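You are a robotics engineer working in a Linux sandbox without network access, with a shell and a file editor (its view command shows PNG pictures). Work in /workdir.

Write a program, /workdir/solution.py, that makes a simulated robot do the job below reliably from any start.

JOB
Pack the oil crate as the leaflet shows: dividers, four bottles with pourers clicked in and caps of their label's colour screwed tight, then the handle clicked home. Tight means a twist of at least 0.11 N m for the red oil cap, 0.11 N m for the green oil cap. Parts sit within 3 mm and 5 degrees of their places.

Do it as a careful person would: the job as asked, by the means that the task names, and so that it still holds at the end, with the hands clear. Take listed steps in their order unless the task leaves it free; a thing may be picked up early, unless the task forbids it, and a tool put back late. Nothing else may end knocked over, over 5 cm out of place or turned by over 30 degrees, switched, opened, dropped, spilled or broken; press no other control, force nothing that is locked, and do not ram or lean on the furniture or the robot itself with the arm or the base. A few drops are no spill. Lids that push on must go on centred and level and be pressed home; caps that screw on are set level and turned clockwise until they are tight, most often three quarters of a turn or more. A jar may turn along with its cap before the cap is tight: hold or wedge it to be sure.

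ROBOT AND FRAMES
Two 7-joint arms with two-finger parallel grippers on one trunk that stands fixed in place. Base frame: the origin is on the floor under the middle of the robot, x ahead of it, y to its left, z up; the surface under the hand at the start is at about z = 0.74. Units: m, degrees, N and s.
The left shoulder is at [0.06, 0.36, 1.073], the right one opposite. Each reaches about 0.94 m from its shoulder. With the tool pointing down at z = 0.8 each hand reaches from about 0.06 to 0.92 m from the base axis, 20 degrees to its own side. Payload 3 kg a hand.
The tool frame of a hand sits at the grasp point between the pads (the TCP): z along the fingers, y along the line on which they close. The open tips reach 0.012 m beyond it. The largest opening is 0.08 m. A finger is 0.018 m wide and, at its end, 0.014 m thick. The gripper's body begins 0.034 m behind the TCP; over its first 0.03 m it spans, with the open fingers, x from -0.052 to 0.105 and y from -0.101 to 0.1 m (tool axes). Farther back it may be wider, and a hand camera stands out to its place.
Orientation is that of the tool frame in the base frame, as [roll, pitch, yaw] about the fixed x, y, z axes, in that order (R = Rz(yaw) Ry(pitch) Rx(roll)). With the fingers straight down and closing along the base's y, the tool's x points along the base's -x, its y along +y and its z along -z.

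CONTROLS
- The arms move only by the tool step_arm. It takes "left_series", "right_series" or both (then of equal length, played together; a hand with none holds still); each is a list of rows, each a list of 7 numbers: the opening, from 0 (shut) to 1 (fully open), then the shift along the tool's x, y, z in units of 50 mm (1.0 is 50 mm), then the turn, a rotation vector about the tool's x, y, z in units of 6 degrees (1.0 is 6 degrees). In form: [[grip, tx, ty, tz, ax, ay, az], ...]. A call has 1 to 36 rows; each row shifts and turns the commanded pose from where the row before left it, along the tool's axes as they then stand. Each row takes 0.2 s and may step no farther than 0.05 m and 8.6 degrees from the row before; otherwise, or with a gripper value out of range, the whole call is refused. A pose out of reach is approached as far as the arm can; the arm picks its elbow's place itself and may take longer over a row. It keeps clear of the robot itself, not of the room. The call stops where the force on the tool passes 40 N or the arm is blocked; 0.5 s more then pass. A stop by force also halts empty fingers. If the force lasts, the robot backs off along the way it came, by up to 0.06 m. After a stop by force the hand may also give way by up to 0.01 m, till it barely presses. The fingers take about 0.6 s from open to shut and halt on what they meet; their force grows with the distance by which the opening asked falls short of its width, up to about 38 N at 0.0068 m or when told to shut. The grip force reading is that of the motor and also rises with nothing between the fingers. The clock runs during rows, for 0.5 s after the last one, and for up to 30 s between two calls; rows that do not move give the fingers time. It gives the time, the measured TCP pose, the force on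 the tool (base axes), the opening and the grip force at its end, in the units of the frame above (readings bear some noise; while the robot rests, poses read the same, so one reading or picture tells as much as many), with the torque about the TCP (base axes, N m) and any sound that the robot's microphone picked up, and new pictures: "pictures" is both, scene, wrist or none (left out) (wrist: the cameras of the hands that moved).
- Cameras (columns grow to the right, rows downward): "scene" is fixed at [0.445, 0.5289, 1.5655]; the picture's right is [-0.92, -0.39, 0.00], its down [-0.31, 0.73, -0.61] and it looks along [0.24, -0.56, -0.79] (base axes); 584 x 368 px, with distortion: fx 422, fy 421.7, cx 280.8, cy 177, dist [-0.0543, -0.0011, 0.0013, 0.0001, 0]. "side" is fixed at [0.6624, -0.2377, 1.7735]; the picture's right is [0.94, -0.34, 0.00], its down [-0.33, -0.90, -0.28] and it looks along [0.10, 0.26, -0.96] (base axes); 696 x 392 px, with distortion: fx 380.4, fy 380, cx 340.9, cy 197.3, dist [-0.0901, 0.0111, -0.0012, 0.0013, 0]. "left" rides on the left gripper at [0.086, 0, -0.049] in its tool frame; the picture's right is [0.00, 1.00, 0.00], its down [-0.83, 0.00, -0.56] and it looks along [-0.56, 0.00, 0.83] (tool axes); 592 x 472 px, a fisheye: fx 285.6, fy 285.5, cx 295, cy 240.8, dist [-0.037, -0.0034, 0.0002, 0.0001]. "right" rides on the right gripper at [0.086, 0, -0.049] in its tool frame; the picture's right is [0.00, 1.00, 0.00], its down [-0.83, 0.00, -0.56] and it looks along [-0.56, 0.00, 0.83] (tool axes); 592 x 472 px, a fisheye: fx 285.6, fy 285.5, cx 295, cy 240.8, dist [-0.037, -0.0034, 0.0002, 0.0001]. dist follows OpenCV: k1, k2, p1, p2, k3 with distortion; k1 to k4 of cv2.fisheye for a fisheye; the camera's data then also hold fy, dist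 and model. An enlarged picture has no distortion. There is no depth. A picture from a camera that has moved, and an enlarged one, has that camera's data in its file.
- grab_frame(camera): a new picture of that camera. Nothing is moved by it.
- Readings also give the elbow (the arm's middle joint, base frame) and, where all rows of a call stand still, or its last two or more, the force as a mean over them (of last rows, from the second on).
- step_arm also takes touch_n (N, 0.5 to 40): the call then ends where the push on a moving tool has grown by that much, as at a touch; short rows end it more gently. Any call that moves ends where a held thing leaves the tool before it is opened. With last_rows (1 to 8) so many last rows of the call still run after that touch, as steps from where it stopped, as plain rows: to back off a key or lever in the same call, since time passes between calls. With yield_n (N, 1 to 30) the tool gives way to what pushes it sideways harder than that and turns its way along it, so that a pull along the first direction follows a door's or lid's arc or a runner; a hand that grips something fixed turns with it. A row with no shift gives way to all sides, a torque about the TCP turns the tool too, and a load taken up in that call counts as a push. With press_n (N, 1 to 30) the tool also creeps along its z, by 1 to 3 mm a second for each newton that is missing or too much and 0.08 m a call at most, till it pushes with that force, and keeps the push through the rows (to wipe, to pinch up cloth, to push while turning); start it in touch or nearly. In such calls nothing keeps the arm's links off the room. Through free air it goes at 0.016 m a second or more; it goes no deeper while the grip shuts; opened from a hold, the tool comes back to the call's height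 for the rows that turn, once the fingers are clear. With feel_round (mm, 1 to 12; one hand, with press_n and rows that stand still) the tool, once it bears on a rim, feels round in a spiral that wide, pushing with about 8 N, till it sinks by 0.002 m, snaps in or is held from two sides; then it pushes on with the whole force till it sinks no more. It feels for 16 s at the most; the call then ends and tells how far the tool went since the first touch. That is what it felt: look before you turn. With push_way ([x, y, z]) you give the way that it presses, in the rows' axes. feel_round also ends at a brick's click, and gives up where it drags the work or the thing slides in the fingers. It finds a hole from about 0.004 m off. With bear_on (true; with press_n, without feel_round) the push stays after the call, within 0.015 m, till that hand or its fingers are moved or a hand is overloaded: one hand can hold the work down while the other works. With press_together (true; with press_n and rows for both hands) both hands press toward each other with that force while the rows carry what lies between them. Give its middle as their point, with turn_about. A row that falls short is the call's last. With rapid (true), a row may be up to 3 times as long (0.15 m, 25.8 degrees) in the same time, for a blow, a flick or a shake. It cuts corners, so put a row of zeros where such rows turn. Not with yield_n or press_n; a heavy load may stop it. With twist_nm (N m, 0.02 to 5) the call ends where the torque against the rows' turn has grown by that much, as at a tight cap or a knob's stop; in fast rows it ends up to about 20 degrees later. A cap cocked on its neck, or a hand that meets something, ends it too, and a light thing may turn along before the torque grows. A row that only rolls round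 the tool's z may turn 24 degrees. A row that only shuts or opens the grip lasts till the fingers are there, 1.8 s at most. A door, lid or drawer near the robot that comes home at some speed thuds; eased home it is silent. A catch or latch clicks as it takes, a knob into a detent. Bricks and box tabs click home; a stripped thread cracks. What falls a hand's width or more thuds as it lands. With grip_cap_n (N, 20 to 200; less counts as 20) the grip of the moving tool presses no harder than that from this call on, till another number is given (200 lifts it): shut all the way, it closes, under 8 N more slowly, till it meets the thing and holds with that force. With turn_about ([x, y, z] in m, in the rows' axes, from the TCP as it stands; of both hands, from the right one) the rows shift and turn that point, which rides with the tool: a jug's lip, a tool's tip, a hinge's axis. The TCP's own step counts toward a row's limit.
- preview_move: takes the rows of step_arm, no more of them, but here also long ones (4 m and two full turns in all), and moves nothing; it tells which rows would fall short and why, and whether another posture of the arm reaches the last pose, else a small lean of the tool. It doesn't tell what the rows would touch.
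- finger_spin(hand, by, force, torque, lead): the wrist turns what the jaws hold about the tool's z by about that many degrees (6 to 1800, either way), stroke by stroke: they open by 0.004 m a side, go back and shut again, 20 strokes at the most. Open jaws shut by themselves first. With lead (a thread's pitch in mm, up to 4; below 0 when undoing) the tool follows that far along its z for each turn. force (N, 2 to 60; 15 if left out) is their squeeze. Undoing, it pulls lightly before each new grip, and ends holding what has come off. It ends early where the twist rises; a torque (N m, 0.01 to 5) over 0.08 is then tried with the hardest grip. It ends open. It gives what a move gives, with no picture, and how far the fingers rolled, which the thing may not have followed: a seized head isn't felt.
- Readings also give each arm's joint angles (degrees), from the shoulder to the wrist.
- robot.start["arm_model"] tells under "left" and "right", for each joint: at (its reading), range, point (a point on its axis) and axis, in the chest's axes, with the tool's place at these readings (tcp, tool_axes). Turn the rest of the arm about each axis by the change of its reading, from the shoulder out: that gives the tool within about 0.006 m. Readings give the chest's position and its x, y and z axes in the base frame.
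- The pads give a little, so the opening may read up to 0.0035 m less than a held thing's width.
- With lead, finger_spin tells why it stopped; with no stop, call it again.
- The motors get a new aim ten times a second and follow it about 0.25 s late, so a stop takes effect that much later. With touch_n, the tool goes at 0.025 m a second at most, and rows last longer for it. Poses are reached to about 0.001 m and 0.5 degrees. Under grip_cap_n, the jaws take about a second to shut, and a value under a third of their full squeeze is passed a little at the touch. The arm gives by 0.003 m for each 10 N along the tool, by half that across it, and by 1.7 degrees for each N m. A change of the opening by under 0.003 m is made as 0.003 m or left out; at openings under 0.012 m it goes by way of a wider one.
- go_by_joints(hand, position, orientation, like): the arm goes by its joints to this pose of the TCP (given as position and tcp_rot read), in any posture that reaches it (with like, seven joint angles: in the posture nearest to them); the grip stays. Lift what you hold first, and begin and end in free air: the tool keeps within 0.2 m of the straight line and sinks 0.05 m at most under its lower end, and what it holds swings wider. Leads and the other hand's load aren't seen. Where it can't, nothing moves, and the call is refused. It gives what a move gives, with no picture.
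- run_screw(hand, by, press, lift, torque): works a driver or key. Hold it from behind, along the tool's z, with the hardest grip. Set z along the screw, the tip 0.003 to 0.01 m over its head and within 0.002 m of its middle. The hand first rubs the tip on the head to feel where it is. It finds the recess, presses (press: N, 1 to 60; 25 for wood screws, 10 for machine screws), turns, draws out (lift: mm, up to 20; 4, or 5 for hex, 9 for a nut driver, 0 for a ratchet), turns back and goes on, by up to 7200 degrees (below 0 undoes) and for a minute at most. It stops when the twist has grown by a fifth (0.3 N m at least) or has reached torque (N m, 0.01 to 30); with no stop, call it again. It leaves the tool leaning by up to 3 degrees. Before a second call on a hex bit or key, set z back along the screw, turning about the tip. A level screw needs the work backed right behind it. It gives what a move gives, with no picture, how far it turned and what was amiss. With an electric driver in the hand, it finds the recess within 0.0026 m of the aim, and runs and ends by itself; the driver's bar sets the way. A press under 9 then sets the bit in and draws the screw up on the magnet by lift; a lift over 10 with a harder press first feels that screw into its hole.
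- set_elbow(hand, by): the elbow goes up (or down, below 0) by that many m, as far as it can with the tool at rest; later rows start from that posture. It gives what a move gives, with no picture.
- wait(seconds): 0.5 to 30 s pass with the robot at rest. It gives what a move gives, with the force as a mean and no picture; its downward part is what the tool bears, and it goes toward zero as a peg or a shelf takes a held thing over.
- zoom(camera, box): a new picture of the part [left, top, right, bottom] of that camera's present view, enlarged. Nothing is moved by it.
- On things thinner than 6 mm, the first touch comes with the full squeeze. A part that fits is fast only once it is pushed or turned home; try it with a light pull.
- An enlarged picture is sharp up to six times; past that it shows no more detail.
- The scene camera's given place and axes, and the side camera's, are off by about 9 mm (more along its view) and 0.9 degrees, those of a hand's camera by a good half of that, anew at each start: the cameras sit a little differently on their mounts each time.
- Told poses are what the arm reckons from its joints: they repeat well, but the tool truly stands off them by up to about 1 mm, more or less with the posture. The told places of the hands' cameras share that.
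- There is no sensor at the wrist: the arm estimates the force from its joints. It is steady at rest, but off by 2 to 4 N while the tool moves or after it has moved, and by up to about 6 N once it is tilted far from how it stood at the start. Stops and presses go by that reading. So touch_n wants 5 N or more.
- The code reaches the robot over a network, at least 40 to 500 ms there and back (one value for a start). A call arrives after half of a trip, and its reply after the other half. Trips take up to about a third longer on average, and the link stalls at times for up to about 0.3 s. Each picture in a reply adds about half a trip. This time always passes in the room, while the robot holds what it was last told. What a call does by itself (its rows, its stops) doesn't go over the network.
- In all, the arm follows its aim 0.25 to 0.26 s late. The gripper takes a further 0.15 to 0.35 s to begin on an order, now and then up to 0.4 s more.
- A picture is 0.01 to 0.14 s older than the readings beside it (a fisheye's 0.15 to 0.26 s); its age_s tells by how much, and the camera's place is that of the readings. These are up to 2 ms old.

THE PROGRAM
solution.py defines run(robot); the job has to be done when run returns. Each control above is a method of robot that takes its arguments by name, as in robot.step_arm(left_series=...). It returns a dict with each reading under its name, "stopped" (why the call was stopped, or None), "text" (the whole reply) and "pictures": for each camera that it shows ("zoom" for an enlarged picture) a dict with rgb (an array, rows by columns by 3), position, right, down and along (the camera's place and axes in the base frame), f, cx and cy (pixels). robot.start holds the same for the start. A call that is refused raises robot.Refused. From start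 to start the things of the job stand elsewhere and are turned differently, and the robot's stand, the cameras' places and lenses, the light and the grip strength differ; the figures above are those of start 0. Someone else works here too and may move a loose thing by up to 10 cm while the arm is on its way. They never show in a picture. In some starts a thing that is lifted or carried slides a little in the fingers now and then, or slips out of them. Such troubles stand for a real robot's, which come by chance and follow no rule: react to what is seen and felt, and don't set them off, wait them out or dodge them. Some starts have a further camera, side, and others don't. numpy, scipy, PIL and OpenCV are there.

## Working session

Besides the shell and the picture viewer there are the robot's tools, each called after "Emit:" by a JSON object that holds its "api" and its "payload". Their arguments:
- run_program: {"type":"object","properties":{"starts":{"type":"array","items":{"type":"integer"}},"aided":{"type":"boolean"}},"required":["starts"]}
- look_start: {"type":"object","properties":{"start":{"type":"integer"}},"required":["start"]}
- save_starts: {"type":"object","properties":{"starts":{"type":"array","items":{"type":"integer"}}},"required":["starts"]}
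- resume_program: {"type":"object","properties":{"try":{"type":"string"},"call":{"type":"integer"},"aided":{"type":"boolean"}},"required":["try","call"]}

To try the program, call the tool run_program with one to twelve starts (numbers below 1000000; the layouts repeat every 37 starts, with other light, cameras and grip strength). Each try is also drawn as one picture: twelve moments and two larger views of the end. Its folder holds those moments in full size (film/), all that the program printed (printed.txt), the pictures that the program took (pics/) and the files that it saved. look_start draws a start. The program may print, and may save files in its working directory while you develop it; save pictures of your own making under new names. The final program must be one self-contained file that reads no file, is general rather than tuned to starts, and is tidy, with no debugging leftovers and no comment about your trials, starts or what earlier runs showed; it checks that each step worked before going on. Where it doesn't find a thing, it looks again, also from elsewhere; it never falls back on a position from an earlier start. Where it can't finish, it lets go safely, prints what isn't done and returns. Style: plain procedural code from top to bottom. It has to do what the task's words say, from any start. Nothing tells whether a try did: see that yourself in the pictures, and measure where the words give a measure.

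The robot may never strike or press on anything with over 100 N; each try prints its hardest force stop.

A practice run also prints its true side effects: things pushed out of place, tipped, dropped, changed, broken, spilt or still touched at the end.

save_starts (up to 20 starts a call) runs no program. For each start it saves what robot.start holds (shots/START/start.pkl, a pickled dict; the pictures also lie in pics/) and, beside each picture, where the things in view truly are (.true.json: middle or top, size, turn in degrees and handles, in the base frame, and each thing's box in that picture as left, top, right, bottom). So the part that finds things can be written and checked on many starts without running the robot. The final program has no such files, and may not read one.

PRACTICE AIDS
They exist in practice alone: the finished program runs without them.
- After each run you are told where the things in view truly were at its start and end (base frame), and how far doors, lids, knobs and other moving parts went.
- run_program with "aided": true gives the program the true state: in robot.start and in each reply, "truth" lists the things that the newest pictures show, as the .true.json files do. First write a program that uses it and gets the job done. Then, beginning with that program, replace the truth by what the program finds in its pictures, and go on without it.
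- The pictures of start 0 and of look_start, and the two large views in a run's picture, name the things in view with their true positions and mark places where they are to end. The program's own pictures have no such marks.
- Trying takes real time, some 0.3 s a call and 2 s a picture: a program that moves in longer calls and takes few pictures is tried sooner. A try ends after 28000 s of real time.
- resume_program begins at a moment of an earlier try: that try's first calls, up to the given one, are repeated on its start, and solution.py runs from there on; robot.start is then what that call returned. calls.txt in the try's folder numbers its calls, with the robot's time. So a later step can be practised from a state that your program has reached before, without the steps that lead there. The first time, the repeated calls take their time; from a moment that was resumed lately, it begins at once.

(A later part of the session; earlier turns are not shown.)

```bash
cd /workdir; cat src/g_plan.py
```

```text
# ---------------------------------------------------------------- choosing grips and ways

# For each family: how wide it is between the pads, and how much wider the fingers open around it.
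GRIP_WIDTH = {"crate": 0.0088, "divider": 0.005, "bottle": 0.026, "pourer": 0.013, "cap": 0.032, "handle": 0.013}
GRIP_PLAY = {"crate": 0.016, "divider": 0.018, "bottle": 0.016, "pourer": 0.014, "cap": 0.016, "handle": 0.016}
RELEASE_PLAY = 0.008

# Where along its axis a toppled thing is held, and how wide it is there.
TOPPLED_GRIP = {"bottle": (0.12, 0.026), "pourer": (0.0105, 0.0225), "cap": (0.015, 0.032)}


def hand_boxes(opening):
    """Low and high corners of the boxes that make up the half of a hand on its +y side."""
    half = opening / 2
    return np.array([[(-0.0095, half, -0.008), (0.0095, half + 0.0145, 0.012)],
                     [(-0.012, half + 0.004, -0.034), (0.012, half + 0.026, -0.008)],
                     [(-0.026, 0, -0.105), (0.026, 0.103, -0.034)],
                     [(-0.053, 0, -0.09), (0.106, 0.017, -0.034)],
                     [(-0.05, 0, -0.2), (0.05, 0.105, -0.105)]])


def hand_points(opening, step):
    half = np.vstack([grid(*[np.linspace(a, b, int((b - a) / step) + 2) for a, b in box.T]) for box in hand_boxes(opening)])
    return np.vstack([half, half * (1, -1, 1)])


HAND_CORNERS = hand_points(0.04, 1)


def obstacles(*ignored):
    """Points of all that stands around, and the thing to which each belongs."""
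    things = [thing for thing in world.things if not (thing.holder or thing in ignored or thing.seat and world.crate.holder)]
    clouds = [world.fixtures] + [cloud_of(thing) for thing in things]
    return np.vstack(clouds), np.repeat(np.array([None] + things), [len(cloud) for cloud in clouds])


def is_toppled(thing):
    return family(thing) in TOPPLED_GRIP and tilt_of(thing.pose) > 20


def can_park(thing):
    return thing is not None and not thing.seat and family(thing) in TOPPLED_GRIP


def rate(hand, tool, opening, around):
    """The cost of a tool pose, and the loose things that would have to make way for it."""
    place = tool[:3, 3]
    yaw, _ = angles_of(hand, tool)
    spare, off_middle = spare_reach(hand, tool), abs(yaw - middle_yaw(hand, place))
    if spare < 0.004 or off_middle > 150 or SIDE[hand] * place[1] < -0.25:
        return np.inf, set()
    corners = apply(tool, HAND_CORNERS)
    if (corners[:, 2] - level_at(corners)).min() < 0.0005:
        return np.inf, set()
    points, owners = around
    local = apply(inverse(tool), points)
    local[:, 1] = abs(local[:, 1])
    near = (abs(local[:, :2]).max(1) < 0.13) & (local[:, 2] < 0.03)
    boxes, local = hand_boxes(opening)[:, :, None], local[near]
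    gaps = np.linalg.norm(np.maximum(boxes[:, 0] - local, local - boxes[:, 1]).clip(0), axis=2).min(0)
    blockers = set(filter(can_park, set(owners[near][gaps < 0.004])))
    gap = gaps[[owner not in blockers for owner in owners[near]] if blockers else ...].min(initial=1)
    if gap < 0.001:
        return np.inf, set()
    cost = ramp(gap, 0.016, 0.004) + 6 * ramp(gap, 0.004, 0.001) + ramp(spare, 0.02, 0.004) + 0.4 * (off_middle / 150) ** 2
    return cost + 3 * len(blockers), blockers


def way_to_hold(hold, width, cost=0.0, lean=np.eye(4), rest=np.eye(4)):
    """The tool's pose in a thing's axes; the thing may have to follow a lean of the tool, and may be put down at a slant."""
    return SimpleNamespace(hold=hold, width=width, cost=cost, lean=lean, rest=rest)


def toppled_holds(thing):
    """Holds from the side of the thing's top, each with the least slant at which it can then be put down."""
    (height, width), tilt = TOPPLED_GRIP[family(thing)], tilt_of(thing.pose)
    upward = thing.pose[2, :3]
    spins = [bearing(-upward)] if tilt < 170 else range(0, 360, 30)
    slants = sorted(turn[1] + more for turn, _, _ in RESTS[thing.kind] for more in range(0, 32, 2))
    rests = [resting(thing.kind, (0, slant, 0)) for slant in slants if slant < tilt - 20]
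    ways = []
    for spin, pitch, yaw, beyond in grid(spins, span(54, 3), (0, 180), (0, 0.003, 0.006)):
        hold = frame((0, 0, height), (0, pitch - tilt, 0)) @ tool_pose((0, 0, beyond), yaw)
        rest = next((rest for rest in rests if apply(rest @ hold, HAND_CORNERS)[:, 2].min() > 0.002), None)
        if rest is not None:
            spun = upright(0, 0, 0, spin)
            steepest = max(abs(pitch), abs(pitch - tilt + tilt_of(rest)))
            ways.append(way_to_hold(spun @ hold, width, 0.15 * tilt_of(rest) + 0.02 * steepest + 50 * beyond, rest=rest @ inverse(spun)))
    return ways


def holds(thing):
    width = GRIP_WIDTH[family(thing)]
    if is_toppled(thing):
        return toppled_holds(thing)
    if family(thing) == "crate":
        return [way_to_hold(upright(0, 0, 0, side) @ tool_pose((0.0556, along, 0.058), yaw), width)
                for side, along, yaw in grid(range(0, 360, 90), (-0.027, 0.027), (90, -90))]
    if family(thing) == "divider":
        top = frame((0, 0, 0.047)) if tilt_of(thing.pose) < 90 else frame((0, 0, 0.009), (180, 0, 0))
        ways = [way_to_hold(top @ tool_pose((along, 0, 0), yaw), width, 60 * abs(along) + 0.3 * abs(roll),
                            frame((0, 0, 0.041), (roll, 0, 0)) @ frame((0, 0, -0.041)))
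                for along, yaw, roll in grid((0, -0.016, 0.016, -0.028, 0.028), (0, 180), span(14, 2))]
        return [way for way in ways if tilt_of(thing.pose @ way.hold @ way.lean) > 173]
    if family(thing) == "handle":
        return [way_to_hold(tool_pose((0, 0, 0.15), yaw, (roll, 0, 0)), width, 0.15 * abs(roll)) for yaw, roll in grid((0, 180), span(24, 3))]
    height = {"bottle": 0.121, "pourer": 0.0265, "cap": 0.027}[family(thing)]
    return [way_to_hold(tool_pose((0, 0, height + 0.00012 * abs(pitch)), yaw) @ frame(turn=(0, pitch, 0)), width, 0.6 * abs(pitch))
            for yaw, pitch in grid(range(0, 360, 15), span(14, 7))]


def pick_options(hand, thing):
    """The ways in which this hand can take the thing, cheapest first."""
    around, options = obstacles(thing), []
    for way in sorted(holds(thing), key=lambda way: way.cost):
        if options and way.cost > min(option.cost for option in options) + 4:
            break
        pick = thing.pose @ way.hold @ way.lean
        cost, blockers = rate(hand, pick, way.width + GRIP_PLAY[family(thing)], around)
        cost += 3 * sum(hand == other and apart(pick, failed) < 0.02 and np.linalg.norm(turn_of(inverse(pick) @ failed)) < 25
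                        for other, failed in world.failed_picks)
        if cost < np.inf:
            options.append(SimpleNamespace(**{**vars(way), "cost": way.cost + cost}, hand=hand, thing=thing, pick=pick, blockers=blockers))
    return sorted(options, key=lambda option: option.cost)[:4 if is_round(thing) else 30]


def all_pick_options(thing):
    return sorted((option for hand in HANDS for option in pick_options(hand, thing)), key=lambda option: option.cost)


def plan_move(options, targets, ignored=()):
    """The cheapest pick together with a way to put the thing at one of the target poses, or None."""
    best = None
    for option in options:
        hand, around = option.hand, obstacles(option.thing, *ignored)
        for target in targets:
            if best and option.cost >= best.cost:
                break
            put = target @ option.rest @ option.hold
            cost, blockers = rate(hand, put, option.width + RELEASE_PLAY, around)
            cost += option.cost + abs(angles_of(hand, put)[0] - angles_of(hand, option.pick)[0]) / 900
            if cost < (best.cost if best else np.inf):
                best = SimpleNamespace(**{**vars(option), "cost": cost, "blockers": option.blockers | blockers},
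                                       target=target @ option.rest, put=put)
    return best


def turned_alike(pose, step):
    return [pose @ upright(0, 0, 0, yaw) for yaw in range(0, 360, step)]


def within_reach(hand, tool):
    toward = heading(bearing(SHOULDER[hand] - tool[:3, 3]))
    while spare_reach(hand, tool) < 0.004:
        tool = shifted(tool, 0.003 * toward)
    return tool


def route_down(hand, goal):
    """Poses that lead to a goal close by: level till over it, then down."""
    return [shifted(goal, max(0, world.aim[hand][2, 3] - goal[2, 3]) * UP), goal]


def route(hand, goal):
    """Poses that lead to the goal: up, across above all that stands between, and down."""
    start, held = world.aim[hand], held_by(hand)
    origin = vec(AREA[0][0] - 0.3, AREA[1][0] - 0.3)
    heights = np.full((260, 400), TRAY, np.float32)

    def cells(points):
        return tuple(np.clip(((points[:, :2] - origin) / 0.005).astype(int), 0, np.array(heights.shape) - 1).T)

    points = obstacles()[0]
    np.maximum.at(heights, cells(points), points[:, 2])
    heights = cv2.dilate(heights, cv2.getStructuringElement(cv2.MORPH_ELLIPSE, (9, 9)))
    body = hand_points(max(width_of(hand), world.opening[hand]), 0.015)
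    if held:
        body = np.vstack([body, apply(held.grip, SHAPES[held.kind].cloud) + 0.012 * UP])
    top = max(start[2, 3], goal[2, 3])
    for pose in [start] + steps_between(hand, start, goal, 0.015):
        points = apply(pose, body)
        top = max(top, pose[2, 3] + (heights[cells(points)] + 0.015 - points[:, 2]).max())
    return [within_reach(hand, shifted(pose, (top - pose[2, 3]) * UP)) for pose in (start, goal) if top > pose[2, 3] + 0.001] + [goal]
```

```bash
cd /workdir; cat src/i_job.py
```

```text
# ---------------------------------------------------------------- taking and putting

def take(plan):
    hand, thing = plan.hand, plan.thing
    make_way_for(hand)
    world.failed_picks.append((hand, plan.pick))
    world.opening[hand] = min(plan.width + GRIP_PLAY[family(thing)], FULL_OPENING)
    back = 0.04 * (UP - plan.pick[:3, 2]) / 2
    views = [look(hand, *route(hand, shifted(plan.pick, back)))]
    if is_round(thing):
        views = [enlarge(views[0], cloud_of(thing))]
    if not locate(thing, views, 0.008, 6, 0.0003):
        raise Trouble(f"the {thing.kind} isn't where it was")
    pick = thing.pose @ plan.hold @ plan.lean
    move_exactly(hand, shifted(pick, 0.7 * back))
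    if feel(hand, -0.7 * back, 8):
        raise Trouble(f"the hand met something on its way to the {thing.kind}")
    set_opening(hand, 0)
    if not -0.003 < width_of(hand) - plan.width < 0.0025:
        raise Trouble(f"the fingers didn't close well on the {thing.kind}")
    world.failed_picks.pop()
    miss = inverse(tool_of(hand)) @ pick
    thing.grip = frame(miss[:3, 3] * (1, 0, 1), turn_of(miss) * (0, 1, 0)) @ inverse(plan.hold)
    thing.holder, thing.origin, world.held_width[hand] = hand, thing.pose, plan.width


def let_go(hand, thing, pose):
    """Opens the fingers around a thing that now rests at this pose, and draws back."""
    thing.holder = None
    relocate(thing, pose)
    set_opening(hand, world.held_width[hand] + RELEASE_PLAY)
    move(hand, shifted(world.aim[hand], 0.045 * (UP - world.aim[hand][:3, 2]) / 2), stride=0.02)


def set_down(plan):
    """Carries the held thing to a free place and stands it there, or as nearly as the hand can."""
    hand, thing = plan.hand, plan.thing
    lift(hand, 0.025)
    view = look(hand, *route(hand, shifted(plan.put, 0.012 * UP)))
    if family(thing) in GRIP_RANGES and not is_toppled_at(thing.origin) and measure_grip(thing, [view, enlarge(view, cloud_of(thing))]):
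        move(hand, shifted(plan.target @ inverse(thing.grip), 0.008 * UP))
    if is_toppled_at(thing.origin):
        lowest = min(cloud_of(thing)[:, 2].min(), apply(tool_of(hand), HAND_CORNERS)[:, 2].min() - 0.001)
        feel(hand, (level_at(plan.target[:3, 3]) + 0.0005 - lowest) * UP, 6)
        let_go(hand, thing, thing.pose)
        inspect(thing)
        return
    feel(hand, -0.02 * UP, 6)
    let_go(hand, thing, plan.target)
    if not locate(thing, [look(hand)], 0.008, 8, 0.0003):
        raise Trouble(f"the {thing.kind} doesn't stand where it was put")


def is_toppled_at(pose):
    return tilt_of(pose) > 20


def park(thing, needed, depth=0):
    """Stands a loose thing somewhere clear of the points that are needed for other work; tells whether anything was moved."""
    model = SHAPES[thing.kind]
    radius = np.linalg.norm(model.cloud[:, :2], axis=1).max() + 0.02 * is_toppled(thing)
    spots = thing.pose[:3, 3] + grid(span(0.5, 0.01), span(0.5, 0.01), [0])
    spots = spots[room_at(spots) > radius + 0.005]

    def distance_to(points):
        return cKDTree(points[:, :2]).query(spots[:, :2])[0] - radius

    others = distance_to(np.vstack([cloud_of(other) for other in world.things if other is not thing]))
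    wanted = distance_to(np.vstack([cloud_of(other) for other in world.things if family(other) in ("crate", "divider", "handle")]))
    cost = 3 * np.linalg.norm(spots - thing.pose[:3, 3], axis=1) + ramp(others, 0.04, 0.01) + ramp(wanted, 0.11, 0.04)
    if is_toppled(thing):
        cost += 3 * ramp(others, 0.1, 0.01) + ramp(room_at(spots), 0.06, 0.03)
    cost[(others < 0.01) | (distance_to(needed[needed[:, 2] < TRAY + model.high[2] + 0.01]) < 0.018)] = np.inf
    options = all_pick_options(thing)[:4]
    if options and all(option.blockers for option in options) and depth < 2:
        hand = apply(options[0].pick, hand_points(options[0].width + GRIP_PLAY[family(thing)], 0.008))
        return any(park(other, np.vstack([needed, hand]), depth + 1) for other in options[0].blockers)
    for spot in [spots[k] for k in np.argsort(cost)[:400:8] if cost[k] < np.inf]:
        plan = plan_move([option for option in options if not option.blockers], turned_alike(upright(*spot[:2], level_at(spot)), 20))
        if plan and not plan.blockers:
            make_way_for(plan.hand)
            if can_reach(plan.hand, *route(plan.hand, plan.pick), shifted(plan.put, 0.1 * UP), plan.put):
                take(plan)
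                set_down(plan)
                return True
    return False


def clear_way(plan, needed=np.zeros((0, 3))):
    """Parks one of the things that stand in the way of a plan."""
    hand = hand_points(plan.width + GRIP_PLAY[family(plan.thing)], 0.008)
    needed = np.vstack([needed, apply(plan.pick, hand), apply(plan.put, hand)])
    if not any(park(thing, needed) for thing in sorted(plan.blockers, key=lambda thing: -SHAPES[thing.kind].high[2])):
        raise Trouble(f"no room can be made for the {plan.thing.kind}")


# ---------------------------------------------------------------- getting ready

LONGEST_DRAW = 0.045


def stand_up_toppled():
    """Does one step toward standing up what lies; tells whether one was needed."""
    toppled = [thing for thing in world.things if is_toppled(thing)]
    if toppled and not any(park(thing, np.array([[0.0, 0.0, 0.0]])) for thing in toppled):
        raise Trouble(f"no way is found to stand up the {toppled[0].kind}")
    return bool(toppled)


def draw_tray_closer():
    """If the far divider is out of reach, draws its tray a little closer by the near one; tells whether a step was done."""
    dividers = sorted((thing for thing in world.things if thing.kind == "divider" and not thing.seat), key=lambda thing: thing.pose[0, 3])
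    if len(dividers) < 2 or world.tray_drawn:
        return False
    near, far = dividers
    toward = heading(180 + wrap(yaw_of(near.pose) + 90, 180))
    picks = [far.pose @ way.hold @ way.lean for way in holds(far) if way.cost < 2.3]
    way = next((way for way in np.arange(0, LONGEST_DRAW, 0.002) for pick in picks
                if spare_reach("left", shifted(pick, way * toward)) > 0.006), LONGEST_DRAW)
    if way < 0.003:
        return False
    way = min(way + 0.01, LONGEST_DRAW)
    plan = plan_move(all_pick_options(near), [shifted(near.pose, way * toward)], [far])
    if not plan:
        return False
    tray = min(world.trays, key=lambda tray: apart(tray, near.pose))
    swept = apply(shifted(tray, way * toward), grid(*[span(half, 0.005) for half in TRAY_HALF + 0.01], [0]))
    swept = swept[off_tray(swept) > 0]
    plan.blockers |= {thing for thing in world.things if can_park(thing) and off_tray(middle_of(thing)) > 0
                      and cKDTree(swept[:, :2]).query(cloud_of(thing)[:, :2])[0].min() < 0.004}
    if plan.blockers:
        clear_way(plan, swept)
        return True
    take(plan)
    world.tray_drawn = True
    world.stands = [(shifted(pose, way * toward) if apart(pose, near.pose) < 0.1 else pose, *size) for pose, *size in world.stands]
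    move(plan.hand, plan.put, stride=0.002)
    let_go(plan.hand, near, plan.target)
    for thing in world.things:
        if thing is not near and (abs(apply(inverse(tray), middle_of(thing))[:2]) < TRAY_HALF).all():
            thing.pose = shifted(thing.pose, way * toward)
    look_over_table()
    return True


def farther_shoulder(places):
    return np.max([np.linalg.norm(places[..., :2] - SHOULDER[hand][:2], axis=-1) for hand in HANDS], axis=0)


def bring_crate_closer():
    """Does one step toward standing the crate where both hands reach all of it; tells whether one was needed."""
    crate = world.crate
    now = farther_shoulder(crate.pose[:3, 3])
    if now < 0.75 or any(seat.part and seat.kind != "divider" for seat in world.seats):
        return False
    footprint = grid(span(0.06, 0.01), span(0.06, 0.01), [0])
    footprint = np.vstack([footprint, grid([-0.071, 0.071], span(0.015, 0.015), [0])])
    places = crate.pose[:3, 3] + grid(span(0.25, 0.01), span(0.25, 0.01), [0])
    places = places[(room_at(places) > 0.06) & (off_tray(places) > 0) & (farther_shoulder(places) < now - 0.015)]
    loose = [thing for thing in world.things if thing is not crate and not thing.seat]
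    choices = []
    for place in places:
        for turn in span(45, 15):
            target = upright(*place[:2], TABLE, yaw_of(crate.pose) + turn)
            room = room_at(apply(target, footprint)).min()
            if room > 0.005:
                local = apply(inverse(target), [middle_of(thing) for thing in loose])
                gaps = (abs(local[:, :2]) - (0.07, 0.06)).max(1) - [SHAPES[thing.kind].high[1] * 1.2 for thing in loose]
                cost = 120 * max(0, farther_shoulder(place) - 0.73) + abs(turn) / 60 + ramp(room, 0.02, 0.005)
                cost += 2 * apart(target, crate.pose) + (2 * (gaps < 0.01) + ramp(gaps, 0.035, 0.01)).sum()
                choices.append((cost, target, {thing for thing, gap in zip(loose, gaps) if gap < 0.01}))
    options = all_pick_options(crate)
    for cost, target, in_the_way in sorted(choices, key=lambda choice: choice[0])[:20]:
        plan = plan_move(options, [target], in_the_way)
        if plan and all(map(can_park, in_the_way)) and cost < 120 * (now - 0.73):
            plan.blockers |= in_the_way
            if plan.blockers:
                clear_way(plan, apply(target, footprint))
            else:
                take(plan)
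                set_down(plan)
            return True
    return False


# ---------------------------------------------------------------- packing

# For each family: how far above its seat it begins to go in, from how much higher the seat is looked at,
# how far above the seat it may come to rest before it is made fast, and how often it is tried.
ENTRY = {"divider": 0.058, "bottle": 0.058, "pourer": 0.008, "cap": 0.0145, "handle": 0.024}
LOOK_FROM = {"divider": 0.02, "bottle": 0.015, "pourer": 0.022, "cap": 0.036, "handle": 0.015}
RESTS_WITHIN = {"divider": 0.003, "bottle": 0.004, "pourer": 0.005, "cap": 0.0115, "handle": 0.007}
ATTEMPTS = {"divider": 4, "bottle": 4, "pourer": 6, "cap": 8, "handle": 4}

# Where the attempts aim, in the tool's axes, from the measured place.
FEELING_ROUND = np.array([(0, 0), (1.2, 0), (-1.2, 0), (0, 0), (0, 1), (0, -1), (2.4, 0), (-2.4, 0)]) / 1000

# A part that has gone in this deep is let go and looked at: it may have slid in the fingers and be home already.
SURELY_IN = 0.036

# In N m: well above the 0.11 that counts as tight.
CAP_TWIST = 0.28


def make_seats():
    """Where each part belongs, in the order of the leaflet: in the crate's axes, or in those of the part below."""
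    def seat(kind, pose, stage, below=None):
        return SimpleNamespace(kind=kind, pose=pose, stage=stage, below=below, part=None, done=False)

    seats = [seat("divider", upright(0, 0, 0.008), 0), seat("divider", upright(0, 0, 0.064, 90) @ frame(turn=(180, 0, 0)), 1)]
    for x in (-0.02725, 0.02725):
        for y, colour in ((-0.02725, "green"), (0.02725, "red")):
            bottle = seat(colour + " bottle", upright(x, y, 0.008), 2)
            pourer = seat("pourer", upright(0, 0, 0.12), 3, bottle)
            seats += [bottle, pourer, seat(colour + " cap", upright(0, 0, -0.004), 4, pourer)]
    return sorted(seats + [seat("handle", upright(0, 0, 0.036), 5)], key=lambda seat: seat.stage)


def plan_packing(seats):
    """The cheapest way to fill one of the seats, or to go on with a part that is in its seat but not yet fast."""
    plans = []
    for thing in world.things:
        fitting = [seat for seat in seats if seat.kind == thing.kind and (seat.part is thing or not (seat.part or thing.seat))]
        for hand in HANDS if fitting else ():
            options = pick_options(hand, thing)
            for seat in fitting:
                beneath = [parent_of(seat), parent_of(seat.below)] if seat.below else []
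                plan = plan_move(options, turned_alike(seat_pose(seat), 15 if is_round(thing) else 180), beneath)
                if plan:
                    plan.seat, plan.turn = seat, inverse(seat_pose(seat)) @ plan.target
                    plans.append(plan)
    return min(plans, key=lambda plan: plan.cost + 0.5 * (plan.hand not in world.busy), default=None)


def aim_of(plan):
    """The tool pose that brings the held part to its seat, as both were last measured."""
    return seat_pose(plan.seat) @ plan.turn @ inverse(plan.thing.grip)


def check_crate(view):
    if not locate(world.crate, [view], 0.006, 4, 0.001):
        raise Trouble("the crate isn't where it was")


def measure_both(plan, view):
    """Measures the held part and its seat in the same pictures, so that the camera's errors cancel."""
    thing, parent = plan.thing, parent_of(plan.seat)
    check_crate(view)
    if family(thing) not in GRIP_RANGES:
        return
    views = [view, enlarge(view, np.vstack([cloud_of(thing), cloud_in(plan.seat)]))]
    if not measure_grip(thing, views):
        raise Trouble(f"the {thing.kind} can't be made out in the fingers")
    if parent is not world.crate:
        relocate(parent, shifted(parent.pose, seat_pose(parent.seat)[:3, 3] - parent.pose[:3, 3]))
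        locate(parent, views, 0.0025, 2, 0.0001)


def height_over(hand, goal):
    return tool_of(hand)[2, 3] - goal[2, 3]


def nudge_down(hand, goal, height):
    """Pushes lightly toward a height over the goal, and wiggles if that is resisted; tells whether the tool got there."""
    move_to = shifted(goal, height * UP)
    play({hand: rows_through(hand, [move_to], 0.003)})
    if is_held_up(hand):
        wiggle(hand)
    return not is_held_up(hand)


def push_down(hand, goal, rests_within):
    """Feels down toward the goal, with a wiggle where the part sticks; tells whether it got there."""
    for _ in range(6):
        feel(hand, -(height_over(hand, goal) + 0.008) * UP, 6)
        if height_over(hand, goal) < rests_within:
            return True
        if not nudge_down(hand, goal, height_over(hand, goal) - 0.003):
            break
    return False


def ease_in(hand, goal, entry, rests_within):
    """Lowers the held part into a narrow place; tells whether it went all the way."""
    if family(held_by(hand)) == "cap":
        feel(hand, -(height_over(hand, goal) + 0.002) * UP, 6)
        return height_over(hand, goal) < rests_within
    if feel(hand, (entry + 0.004 - height_over(hand, goal)) * UP, 8):
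        return False
    return (all(nudge_down(hand, goal, max(entry - depth, rests_within)) for depth in (0.003, 0.006))
            and push_down(hand, goal, rests_within))


def lower_into_seat(plan):
    hand, kind = plan.hand, family(plan.thing)
    over = (ENTRY[kind] + LOOK_FROM[kind]) * UP
    packed = np.vstack([cloud_of(thing) for thing in world.things if thing.seat or thing is world.crate])
    lift(hand, 0.025)
    clear = shifted(aim_of(plan), (packed[:, 2].max() + 0.03 - cloud_in(plan.seat)[:, 2].min()) * UP)
    check_crate(look(hand, *route(hand, within_reach(hand, clear))))
    for aside in FEELING_ROUND[:ATTEMPTS[kind]]:
        measure_both(plan, look(hand, *route_down(hand, shifted(aim_of(plan), over))))
        goal = aim_of(plan) @ frame((*aside, 0))
        move_exactly(hand, shifted(goal, over))
        if ease_in(hand, goal, ENTRY[kind], RESTS_WITHIN[kind]) or height_over(hand, goal) < ENTRY[kind] - SURELY_IN:
            return
        move(hand, shifted(goal, over), stride=0.02)
    raise Trouble(f"the {plan.thing.kind} won't go in")


def click_home(hand):
    """Presses the held part into its seat; tells whether it was heard to click."""
    return any("snap" in play({hand: still(hand, 10)}, press_n=30)["text"] for _ in range(2))


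def twists_hard(hand, turn):
    """Turns the gripped cap slowly, bearing down on it so that the crate stays put; tells whether the twist rose."""
    reply = play({hand: still(hand, 3) + turning(hand, 3, turn // 3)}, press_n=20, twist_nm=CAP_TWIST)
    return "torque" in (reply["stopped"] or "")


def screw_tight(hand):
    """Runs the held cap down its three turns of thread; tells whether it was found tight twice at one angle.

    The bottle turns along till it wedges in its cell, so it is turned back toward the middle of that play.
    """
    x, y, _ = world.aim[hand][:3, 3]
    play({hand: turning(hand, 7, 4)}, press_n=5)
    held_by(hand).holder = None
    call("finger_spin", hand=hand, by=930, torque=CAP_TWIST, lead=3)
    for _ in range(5):
        place = vec(x, y, tool_of(hand)[2, 3])
        set_opening(hand, GRIP_WIDTH["cap"] + RELEASE_PLAY)
        move(hand, tool_pose(place, middle_yaw(hand, place) + 50))
        set_opening(hand, 0)
        if twists_hard(hand, 99):
            play({hand: turning(hand, -1.5, 2)})
            if twists_hard(hand, 12):
                play({hand: turning(hand, -1.5, 2)})
                return True
    return False


def is_home(hand, seat):
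    """Looks at a part that was just let go; tells whether it sits right in its seat."""
    view = look(hand)
    if family(seat.part) == "divider":
        place, (yaw, _) = world.aim[hand][:3, 3] + 0.045 * UP, angles_of(hand, world.aim[hand])
        across = tool_pose(place, yaw + np.copysign(70, middle_yaw(hand, place) - yaw))
        views = [view, look(hand, *route(hand, across))]
    else:
        views = [view, enlarge(view, cloud_of(seat.part))]
    if family(seat.part) == "cap":
        about_cap = frame(tool_of(hand)[:3, 3])
        relocate(world.crate, fit_pose(world.crate, [view], (0.003, 0.003, 0, 0, 0, 24), (0.003, 0.003, 0.0005, 0, 0, 4), about_cap)[0])
    if not (locate(world.crate, [view], 0.006, 4, 0.001) and locate(seat.part, views, 0.004, 4, 0.003)):
        raise Trouble(f"the {seat.kind} isn't seen in its place")
    miss = middle_of(seat.part) - apply(seat_pose(seat), SHAPES[seat.kind].middle)
    if np.linalg.norm(miss[:2]) > 0.005 or miss[2] > 0.003:
        return False
    relocate(seat.part, shifted(seat.part.pose, -miss[2] * UP))
    return True


def pack(plan):
    hand, thing, seat = plan.hand, plan.thing, plan.seat
    again = seat.part is thing
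    take(plan)
    if not again:
        lower_into_seat(plan)
        thing.seat, seat.part = seat, thing
    if family(thing) == "cap":
        fast = tilt_of(tool_of(hand)) > 178.5 and screw_tight(hand)
    elif family(thing) in ("pourer", "handle"):
        fast = click_home(hand) or again
    else:
        fast = not again or push_down(hand, aim_of(plan), RESTS_WITHIN[family(thing)])
    height = 0 if fast else max(0, height_over(hand, aim_of(plan)))
    let_go(hand, thing, shifted(seat_pose(seat) @ plan.turn, height * UP))
    seat.done = is_home(hand, seat) and fast
    if again and not seat.done:
        raise Trouble(f"the {thing.kind} isn't fast in its place")


def work_on(seats):
    """Does the next thing that brings one of these seats closer to being done."""
    if stand_up_toppled() or draw_tray_closer() or bring_crate_closer():
        return
    plan = plan_packing([seat for seat in seats if seat.part] or seats)
    if not plan:
        raise Trouble(f"no way is found to pack a {seats[0].kind}")
    if plan.blockers:
        clear_way(plan)
    else:
        pack(plan)


def put_back(thing):
    """Returns a held thing to where it was taken."""
    hand, goal = thing.holder, thing.origin @ inverse(thing.grip)
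    entry = STANDS[thing.kind][1] - 0.005 if thing.kind in STANDS else 0.002
    move(hand, *route(hand, shifted(goal, (entry + 0.03) * UP)))
    ease_in(hand, goal, entry, 0.002)
    let_go(hand, thing, thing.origin)


def free_hands():
    for hand in HANDS:
        if held_by(hand):
            put_back(held_by(hand))
        elif world.opening[hand] == 0:
            set_opening(hand, width_of(hand) + RELEASE_PLAY)


def begin(robot):
    world.robot, world.reading = robot, dict(robot.start)
    world.aim = {hand: tool_of(hand) for hand in HANDS}
    world.mount = {hand: NOMINAL_MOUNT for hand in HANDS}
    world.wood = {hand: np.zeros(3, np.float32) for hand in HANDS}
    world.opening = {hand: FULL_OPENING for hand in HANDS}
    world.held_width, world.busy = {}, set()
    world.things, world.trays, world.stands, world.crate = [], [], [], None
    world.tray_drawn, world.failed_picks = False, []
    world.seats = make_seats()


def run(robot):
    begin(robot)
    must_look, troubles = True, 0
    while open_seats() and troubles < 8:
        try:
            if must_look:
                free_hands()
                look_over_table()
            must_look = False
            work_on(open_seats())
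        except Trouble as trouble:
            print(f"Trouble: {trouble}.")
            must_look, troubles = True, troubles + 1
    free_hands()
    for hand in HANDS:
        move(hand, *route(hand, tool_pose(HOME[hand], 0)))
    undone = [seat.kind for seat in world.seats if not seat.done]
    print("Not done: " + ", ".join(undone) + "." if undone else "The crate is packed.")
```

```bash
cd /workdir; cat src/h_look.py; cat dev/hook.py
```

```text
# ---------------------------------------------------------------- keeping track of things

# Poses of the right hand for looking over the table (x, y, yaw, lean); the left hand mirrors them.
SURVEY = [(0.66, -0.34, -75, (0, 0, 0)), (0.60, -0.32, 0, (0, 15, 0)), (0.80, -0.32, 0, (0, -12, 0)),
          (0.70, -0.28, 80, (15, 0, 0)), (0.76, -0.32, 170, (0, 0, 0))]

# How far a held thing is searched for, and how far it is likely to be, from where it was: shifts and turns in the tool's axes.
# A held divider is seen only edge-on, which tells too little.
GRIP_RANGES = {"bottle": (0, 0, 0.003, 3, 8, 6), "pourer": (0.003, 0, 0.002, 0, 12, 0), "cap": (0.003, 0, 0, 0, 10, 0),
               "handle": (0.006, 0, 0, 8, 5, 0)}
GRIP_SPREADS = {"bottle": (0.001, 0.0003, 0.001, 1, 2, 3), "pourer": (0.001, 0.0003, 0.001, 1, 3, 0),
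                "cap": (0.001, 0.0003, 0.0002, 1, 3, 0), "handle": (0.002, 0.0003, 0.001, 4, 2, 0.5)}


def survey(attempt):
    """Pictures of the table from both hands; each further attempt takes them from other places."""
    aside = 0.06 * heading(137 * attempt) * (attempt > 0)
    views = []
    for x, y, yaw, lean in SURVEY:
        goals = {"right": tool_pose(vec(x, y, 1.03) + aside, yaw, lean),
                 "left": tool_pose(vec(x, -0.14 - y, 1.03) + aside, -yaw, vec(*lean) * (-1, 1, 1))}
        series = {hand: rows_through(hand, [within_reach(hand, goals[hand])], 0.045) + still(hand, 2) for hand in HANDS}
        pictures = play(series, "wrist")["pictures"]
        views += [view_from(hand, pictures[hand]) for hand in HANDS]
    return views


def parent_of(seat):
    return seat.below.part if seat.below else world.crate


def seat_pose(seat):
    return parent_of(seat).pose @ seat.pose


def cloud_in(seat):
    return apply(seat_pose(seat), SHAPES[seat.kind].cloud)


def open_seats():
    """The seats of the present step that still need work."""
    seats = [seat for seat in world.seats if not seat.done]
    return [seat for seat in seats if seat.stage == seats[0].stage]


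def relocate(thing, pose):
    """Notes a thing's new pose, and that of all that is packed in it."""
    change = pose @ inverse(thing.pose)
    for other in world.things:
        if other.seat and parent_of(other.seat) is thing:
            relocate(other, change @ other.pose)
    thing.pose = pose


def forget(thing):
    world.things.remove(thing)
    if thing.seat:
        thing.seat.part = None


def put_on_level(thing):
    """Sets the height of a loose thing by the surface on which it rests."""
    points = cloud_of(thing)
    lowest = points[:, 2].min()
    gap = level_at(points[points[:, 2] < lowest + 0.002].mean(0)) - lowest
    if abs(gap) < (0.008 if is_round(thing) else 0.004):
        relocate(thing, shifted(thing.pose, gap * UP))


def locate(thing, views, shift, turn, rise, least=FAIR_FIT):
    """Measures a resting thing anew close to where it was; tells whether it is there."""
    pose, quality = fit_resting(thing, views, shift, turn, rise)
    if quality < CLEAR_FIT[family(thing)] and not thing.seat:
        pose, quality = max((pose, quality + 0.03), fit_resting(thing, views, 2.5 * shift, 2.5 * turn, rise), key=lambda fit: fit[1])
    if quality > least[family(thing)]:
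        relocate(thing, pose)
    return quality > least[family(thing)]


def measure_grip(thing, views):
    """Measures how a thing sits in the fingers; tells whether it was seen."""
    ranges, spreads, before = vec(*GRIP_RANGES[family(thing)]), vec(*GRIP_SPREADS[family(thing)]), thing.grip

    def fit_from(slide):
        thing.grip = slide @ before
        grip, quality, count = fit_pose(thing, views, ranges, spreads, np.eye(4))
        return quality * min(1, count / 20), grip

    quality, grip = fit_from(np.eye(4))
    if quality < CLEAR_FIT[family(thing)]:
        ranges[2], spreads[2] = 0.003, 0.002
        slides = [frame((0, 0, sunk), (0, pitch, 0)) for sunk in (0, 0.005, 0.01, 0.015) for pitch in (-14, 0, 14)]
        quality, grip = max([(quality + 0.1, grip), *map(fit_from, slides)], key=lambda fit: fit[0])
    thing.grip = grip if quality > 0.45 else before
    thing.pose = tool_of(thing.holder) @ thing.grip
    return quality > 0.45


def calibrate(views):
    """Finds out how the hand cameras sit and see, and finds the crate on the way."""
    own = {hand: [view for view in views if view.hand == hand] for hand in HANDS}
    for hand in HANDS:
        calibrate_on_fingers(hand, own[hand])
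        measure_wood(hand, own[hand])
    if find_missing(views, "crate"):
        world.crate = world.things[0]
        for hand in HANDS:
            calibrate_on_crate(hand, own[hand])


def find_crate_again(views, area):
    """Looks for a crate that has been moved, with all that is in it; tells whether it was found."""
    crate, things = world.crate, world.things
    world.things = [thing for thing in things if thing.holder]
    found = find_missing(views, "crate", area)
    world.things = things
    if found:
        turn = wrap(yaw_of(found[0].pose) - yaw_of(crate.pose), 180)
        relocate(crate, upright(*found[0].pose[:3, 3], yaw_of(crate.pose) + turn))
    return bool(found) and locate(crate, nearest_views(crate, views, 4), 0.004, 3, 0.002)


def make_way_for(hand):
    for other in world.busy - {hand}:
        move(other, *route(other, tool_pose(HOME[other], 0)))
    world.busy = {hand}


def inspect(thing):
    """Looks closely, from two sides, at how a thing rests near its place."""
    place = middle_of(thing)
    hand = "left" if place[1] > -0.05 else "right"
    make_way_for(hand)
    world.opening[hand] = FULL_OPENING
    views = []
    for turn in (-50, 50):
        poses = [within_reach(hand, tool_pose(place + rise * UP, middle_yaw(hand, place) + turn)) for rise in np.arange(0.06, 0.25, 0.02)]
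        ratings = [rate(hand, pose, FULL_OPENING, obstacles()) for pose in poses]
        pose = next((pose for pose, (cost, blockers) in zip(poses, ratings) if cost < 2 and not blockers), poses[-1])
        views.append(look(hand, *route(hand, pose)))
    forget(thing)
    found = find_missing(views, thing.kind, around(place, 0.06 + SHAPES[thing.kind].high[2] / 2))
    if not found:
        raise Trouble(f"the {thing.kind} can't be made out")
    put_on_level(found[0])


def find_in_seat(seat, views):
    """Looks whether a missing part has dropped into this seat."""
    thing, fits = Thing(seat.kind, None, seat=seat), []
    for height in (0, 0.005, 0.01, 0.015):
        thing.pose = shifted(seat_pose(seat), height * UP)
        fits.append(fit_resting(thing, nearest_views(thing, views, 4), 0.002, 2, 0.003))
    thing.pose, quality = max(fits, key=lambda fit: fit[1])
    if quality > GOOD_FIT[family(thing)]:
        seat.part = thing
        world.things.append(thing)


def tell_dividers_apart(views):
    """Settles which way up the standing dividers are; where their slots hardly show, they are as the open seats want them."""
    dividers = [thing for thing in world.things if thing.kind == "divider" and not thing.seat and slant_of(thing.pose) < 20]
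    wanted = {tilt_of(seat.pose) > 90 for seat in world.seats if seat.kind == "divider" and not seat.part}
    fits = []
    for divider in dividers:
        fits.append([])
        for pose in (divider.pose, turned_in_place("divider", divider.pose, (180, 0, 0))):
            divider.pose = pose
            fits[-1].append(fit_resting(divider, nearest_views(divider, views, 8), 0, 0))

    def merit(choice):
        return sum(quality for _, quality in choice) + 0.05 * len(wanted & {tilt_of(pose) > 90 for pose, _ in choice})

    for divider, (pose, _) in zip(dividers, max(product(*fits), key=merit)):
        divider.pose = pose


def take_stock(views):
    """Brings the list of things up to date; returns the kinds that are still missing."""
    world.trays = find_trays(views, cells_of(AREA)) or world.trays
    if not locate(world.crate, nearest_views(world.crate, views, 4), 0.008, 8, 0.002) and not find_crate_again(views, AREA):
        return ["crate"]
    unsure = []
    for thing in world.things:
        if thing is not world.crate and not (thing.seat and thing.seat.done):
            if not locate(thing, nearest_views(thing, views, 4), 0.008, 8, 0.002, FAIR_FIT if thing.seat else CLEAR_FIT):
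                unsure.append(thing)
    for thing in unsure:
        forget(thing)
    for seat in open_seats():
        if not seat.part and missing_count(seat.kind):
            find_in_seat(seat, views)
    for kind in COUNTS:
        find_missing(views, kind, hints=[thing.pose for thing in unsure if thing.kind == kind])
    tell_dividers_apart(views)
    for thing in world.things:
        if not thing.seat:
            put_on_level(thing)
    return [kind for kind in COUNTS if missing_count(kind)]


def look_over_table():
    for hand in HANDS:
        world.opening[hand] = FULL_OPENING
        lift(hand, max(0, 1.03 - tool_of(hand)[2, 3]))
    world.busy = set(HANDS)
    for attempt in range(4):
        views = survey(attempt)
        if not world.crate:
            calibrate(views)
        missing = take_stock(views) if world.crate else ["crate"]
        if not missing:
            break
    else:
        raise Trouble("can't find: " + ", ".join(missing))
    if not world.stands:
        world.stands = [(thing.pose.copy(), *STANDS[thing.kind]) for thing in world.things if thing.kind in STANDS]
    map_table(views)
    for thing in list(filter(is_toppled, world.things)):
        inspect(thing)
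# ======== dev hook ========
import pickle,copy,time,traceback,base64
np.set_printoptions(linewidth=220,suppress=True,precision=2)
DEV=SimpleNamespace(n=0,truth={},fits=[],stop=globals().get('STOP_STAGE',9),last=None,t0=time.process_time(),aided=False,events=[])
KINDS={'oil gift crate':'crate','slotted divider':'divider','sesame oil bottle':'red bottle','perilla oil bottle':'green bottle','oil pourer':'pourer','red oil cap':'red cap','green oil cap':'green cap','crate handle':'handle'}
def log(*a):
    with open('log.txt','a') as f: print('%d %.0fs'%(DEV.n,world.reading.get('clock',0)),*a,file=f)
def extra(r): return [l[:110] for l in r['text'].split('\n') if not l.startswith(('clock','left_','right_','chest','left joints','right joints','left ','right ','stops so far'))]
def nearest_truth(kind,p):
    c=[t for t in (DEV.last or []) if KINDS.get(t['name'])==kind]
    return min(c,key=lambda t:np.linalg.norm(t['centre']-p)) if c else None
def err(thing):
    t=nearest_truth(thing.kind,middle_of(thing))
    if not t: return ''
    return 'err %s yaw %.1f tilt %.1f/%s'%(((middle_of(thing)-t['centre'])*1e3).round(1),0 if is_round(thing) else wrap(yaw_of(thing.pose)-t['yaw'],180),tilt_of(thing.pose),t['tilt'])
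class Spy:
    def __init__(s,r): s.r=r;s.start=r.start;s.Refused=r.Refused
    def __getattr__(s,name):
        def f(**k):
            r=getattr(s.r,name)(**k);DEV.n+=1
            if r.get('pictures'):
                for c,p in r['pictures'].items(): p['ref']=(int(p['rgb'][::7,::7].astype(int).sum()),c)
                if 'truth' in r and name!='zoom': DEV.last=r['truth']
            DEV.text=r.get('text','')
            if name!='preview_move':
                h='left' if 'left_series' in k or k.get('hand')=='left' else 'right'
                e=extra(r);o={a:b for a,b in k.items() if 'series' not in a and a not in('pictures','camera','box')}
                if (e or o) and h+'_position' in r: world.reading['clock']=r['clock'];log('   ',h[0],name if name!='step_arm' else '',o,r[h+'_position'],r[h+'_tcp_rot'],'F',r[h+'_wrist_force'],'w',r[h+'_gripper_width'],*(['T',r[h+'_torque']] if 'twist_nm' in k or name=='finger_spin' else []),[x.replace('the force on the tool changed by as much as was asked','TOUCH').split('; the commanded')[0] for x in e])
            return r
        return f
_make_view=make_view
def make_view(hand,picture,place,width):
    v=_make_view(hand,picture,place,width);v.ref=(picture.get('ref'),hand,list(place),width);return v
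def snapshot(): return copy.deepcopy({k:(v if k!='things' else v) for k,v in vars(world).items() if k not in('robot','reading')})
def plain(o,memo):
    if id(o) in memo: return memo[id(o)]
    if isinstance(o,(Thing,SimpleNamespace)):
        n=memo[id(o)]=SimpleNamespace();n.__dict__.update({k:plain(v,memo) for k,v in vars(o).items()});n.is_thing=isinstance(o,Thing);return n
    if isinstance(o,list): return [plain(x,memo) for x in o]
    if isinstance(o,dict): return {k:plain(v,memo) for k,v in o.items()}
    return o.copy() if isinstance(o,(np.ndarray,set)) else o
def unplain(o,memo):
    if id(o) in memo: return memo[id(o)]
    if isinstance(o,SimpleNamespace):
        n=memo[id(o)]=Thing(None,None) if o.is_thing else SimpleNamespace();n.__dict__.update({k:unplain(v,memo) for k,v in vars(o).items() if k!='is_thing'});return n
    if isinstance(o,list): return [unplain(x,memo) for x in o]
    if isinstance(o,dict): return {k:unplain(v,memo) for k,v in o.items()}
    return o
def state(light=False): return plain({k:v for k,v in vars(world).items() if k not in(('robot','reading','room','fixtures') if light else ('robot','reading'))},{})
_fit_pose=fit_pose
def fit_pose(thing,views,ranges,spreads,pivot=None):
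    r=_fit_pose(thing,views,ranges,spreads,pivot);DEV.q=r[1:]
    if thing in world.things and len(views)<=2:
        with open('fits.pkl','ab') as f: pickle.dump(dict(n=DEV.n,world=state(True),i=world.things.index(thing),views=[v.ref for v in views],args=(ranges,spreads,pivot),result=r,truth=DEV.last),f)
    return r
_locate=locate
def locate(thing,views,*a,**k):
    p=thing.pose.copy();DEV.q=(0,0);ok=_locate(thing,views,*a,**k)
    if len(views)<=2 or not ok: log('  locate',thing.kind,ok,'q %.2f n %d'%DEV.q,'moved',((thing.pose[:3,3]-p[:3,3])*1e3).round(1),err(thing))
    return ok
_measure_grip=measure_grip
def measure_grip(thing,views):
    g=thing.grip.copy();ok=_measure_grip(thing,views);c=thing.grip@inverse(g)
    log('  grip',thing.kind,ok,'q %.2f n %d'%DEV.q,'change',(c[:3,3]*1e3).round(1),turn_of(c).round(1),err(thing));return ok
_take=take
def take(plan):
    y,l=angles_of(plan.hand,plan.pick);y2,l2=angles_of(plan.hand,plan.put)
    log('TAKE',plan.hand,plan.thing.kind,plan.pick[:3,3].round(3).tolist(),'yaw %.0f lean %.0f'%(y,np.linalg.norm(l)),'->',getattr(plan,'seat',None) and 'seat' or 'table',plan.put[:3,3].round(3).tolist(),'yaw %.0f lean %.0f cost %.1f'%(y2,np.linalg.norm(l2),plan.cost))
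    _take(plan);log('  width',width_of(plan.hand))
_ease=ease_in
def ease_in(hand,goal,entry,within):
    DEV.w=[];ok=_ease(hand,goal,entry,within);log('  EASE',held_by(hand).kind,ok,'h %.1f'%(height_over(hand,goal)*1e3),'wiggles',DEV.w);return ok
_home=is_home
def is_home(hand,seat):
    ok=_home(hand,seat);c=nearest_truth('crate',middle_of(world.crate));log('  HOME',seat.kind,ok,((middle_of(seat.part)-apply(seat_pose(seat),SHAPES[seat.kind].middle))*1e3).round(1),c and (c['centre'][:2],c['yaw']));return ok
_wiggle=wiggle
def wiggle(hand):
    z=tool_of(hand)[2,3];_wiggle(hand);DEV.w.append('%.4f>%.1f'%(z,(z-tool_of(hand)[2,3])*1e3))
_inspect=inspect
def inspect(thing):
    _inspect(thing);t=world.things[-1];log('INSPECT',t.kind,middle_of(t).round(3).tolist(),'q %.2f'%DEV.q[0],err(t))
_can=can_reach
def can_reach(hand,*g):
    r=_can(hand,*g)
    if not r: log('  cannot reach',DEV.text[:200])
    return r
_stock=take_stock
def take_stock(views):
    m=_stock(views);log('STOCK missing',m,[(t.kind,middle_of(t).round(3).tolist(),round(tilt_of(t.pose))) for t in world.things if not t.seat and (5<tilt_of(t.pose)<175 or abs(cloud_of(t)[:,2].min()-level_at(middle_of(t)))>.002)]);return m
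_Tinit=Trouble.__init__
def _ti(s,m): _Tinit(s,m);log('TROUBLE',m)
Trouble.__init__=_ti
class Stop(BaseException): pass
_work_on=work_on
def work_on(seats):
    pickle.dump(state(),open('state%04d.pkl'%DEV.n,'wb'));log('STATE stage',seats[0].stage,'cpu %.0f'%(time.process_time()-DEV.t0))
    if seats[0].stage>=DEV.stop: raise Stop()
    _work_on(seats)
_begin=begin
def begin(robot):
    _begin(robot)
    if globals().get('RESUME'):
        DEV.n=RESUME[0];vars(world).update(unplain(pickle.loads(base64.b64decode(RESUME[1])),{}))
        world.failed_picks=getattr(world,'failed_picks',[])
        for x in world.seats: x.done=getattr(x,'done',bool(x.part))
        real=look_over_table;g=globals()
        def once(): g['look_over_table']=real
        if not globals().get('RELOOK'): g['look_over_table']=once
def verdict(robot):
    T={}
    for c in ('scene','side','left','right'):
        try: r=robot.grab_frame(camera=c)
        except Exception: continue
        for t in r.get('truth',[]): T[t['name'],tuple(t['centre'])]=t
    T=list(T.values());C=[t for t in T if t['name']=='oil gift crate']
    if not C: return
    back=inverse(upright(*C[0]['centre'][:2],.74,C[0]['yaw']));out=[]
    Z={'divider':36,'bottle':72,'pourer':138.5,'cap':139,'handle':116}
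    for t in T:
        k=KINDS.get(t['name'],t['name']);f=k.split()[-1]
        if f not in Z: continue
        p=apply(back,t['centre'])*1e3;e=np.r_[abs(p[:2])-(27.25 if f in('bottle','pourer','cap') else 0),p[2]-Z[f]]
        y=0 if f in('cap','pourer') else wrap(t['yaw']-C[0]['yaw'],90 if f=='divider' else 180)
        if abs(e).max()>2.4 or abs(y)>3.5 or 2.5<t['tilt']<177.5: out.append('%s %s y%.0f t%s'%(k,e.round(0),y,t['tilt']) if abs(e).max()<25 else k+' OUT')
    log('VERDICT',len(T),out);print('VERDICT',len(T),out if len(out)<5 else len(out))
_run=run
def run(robot):
    robot=Spy(robot);DEV.last=robot.start.get('truth')
    try: _run(robot)
    except Stop: pass
    except Exception: log(traceback.format_exc());print(traceback.format_exc()[-600:])
    if 'truth' in robot.start: verdict(robot)
_call=call
DEV.seen={}
def call(control,**k):
    r=_call(control,**k)
    if 'truth' in r and r.get('pictures') and control!='zoom':
        for t in world.things:
            x=nearest_truth(t.kind,middle_of(t))
            if x and not t.seat and 0.012<np.linalg.norm(x['centre']-middle_of(t))<.13 and DEV.seen.get(id(t))!=tuple(x['centre']) and (t.holder or not any(np.linalg.norm(x['centre']-middle_of(o))<.008 for o in world.things)):
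                DEV.seen[id(t)]=tuple(x['centre']);log('TRUTH',t.kind,t.holder,'off by',((x['centre']-middle_of(t))*1e3).round(),'tilt',x['tilt'])
    return r
```

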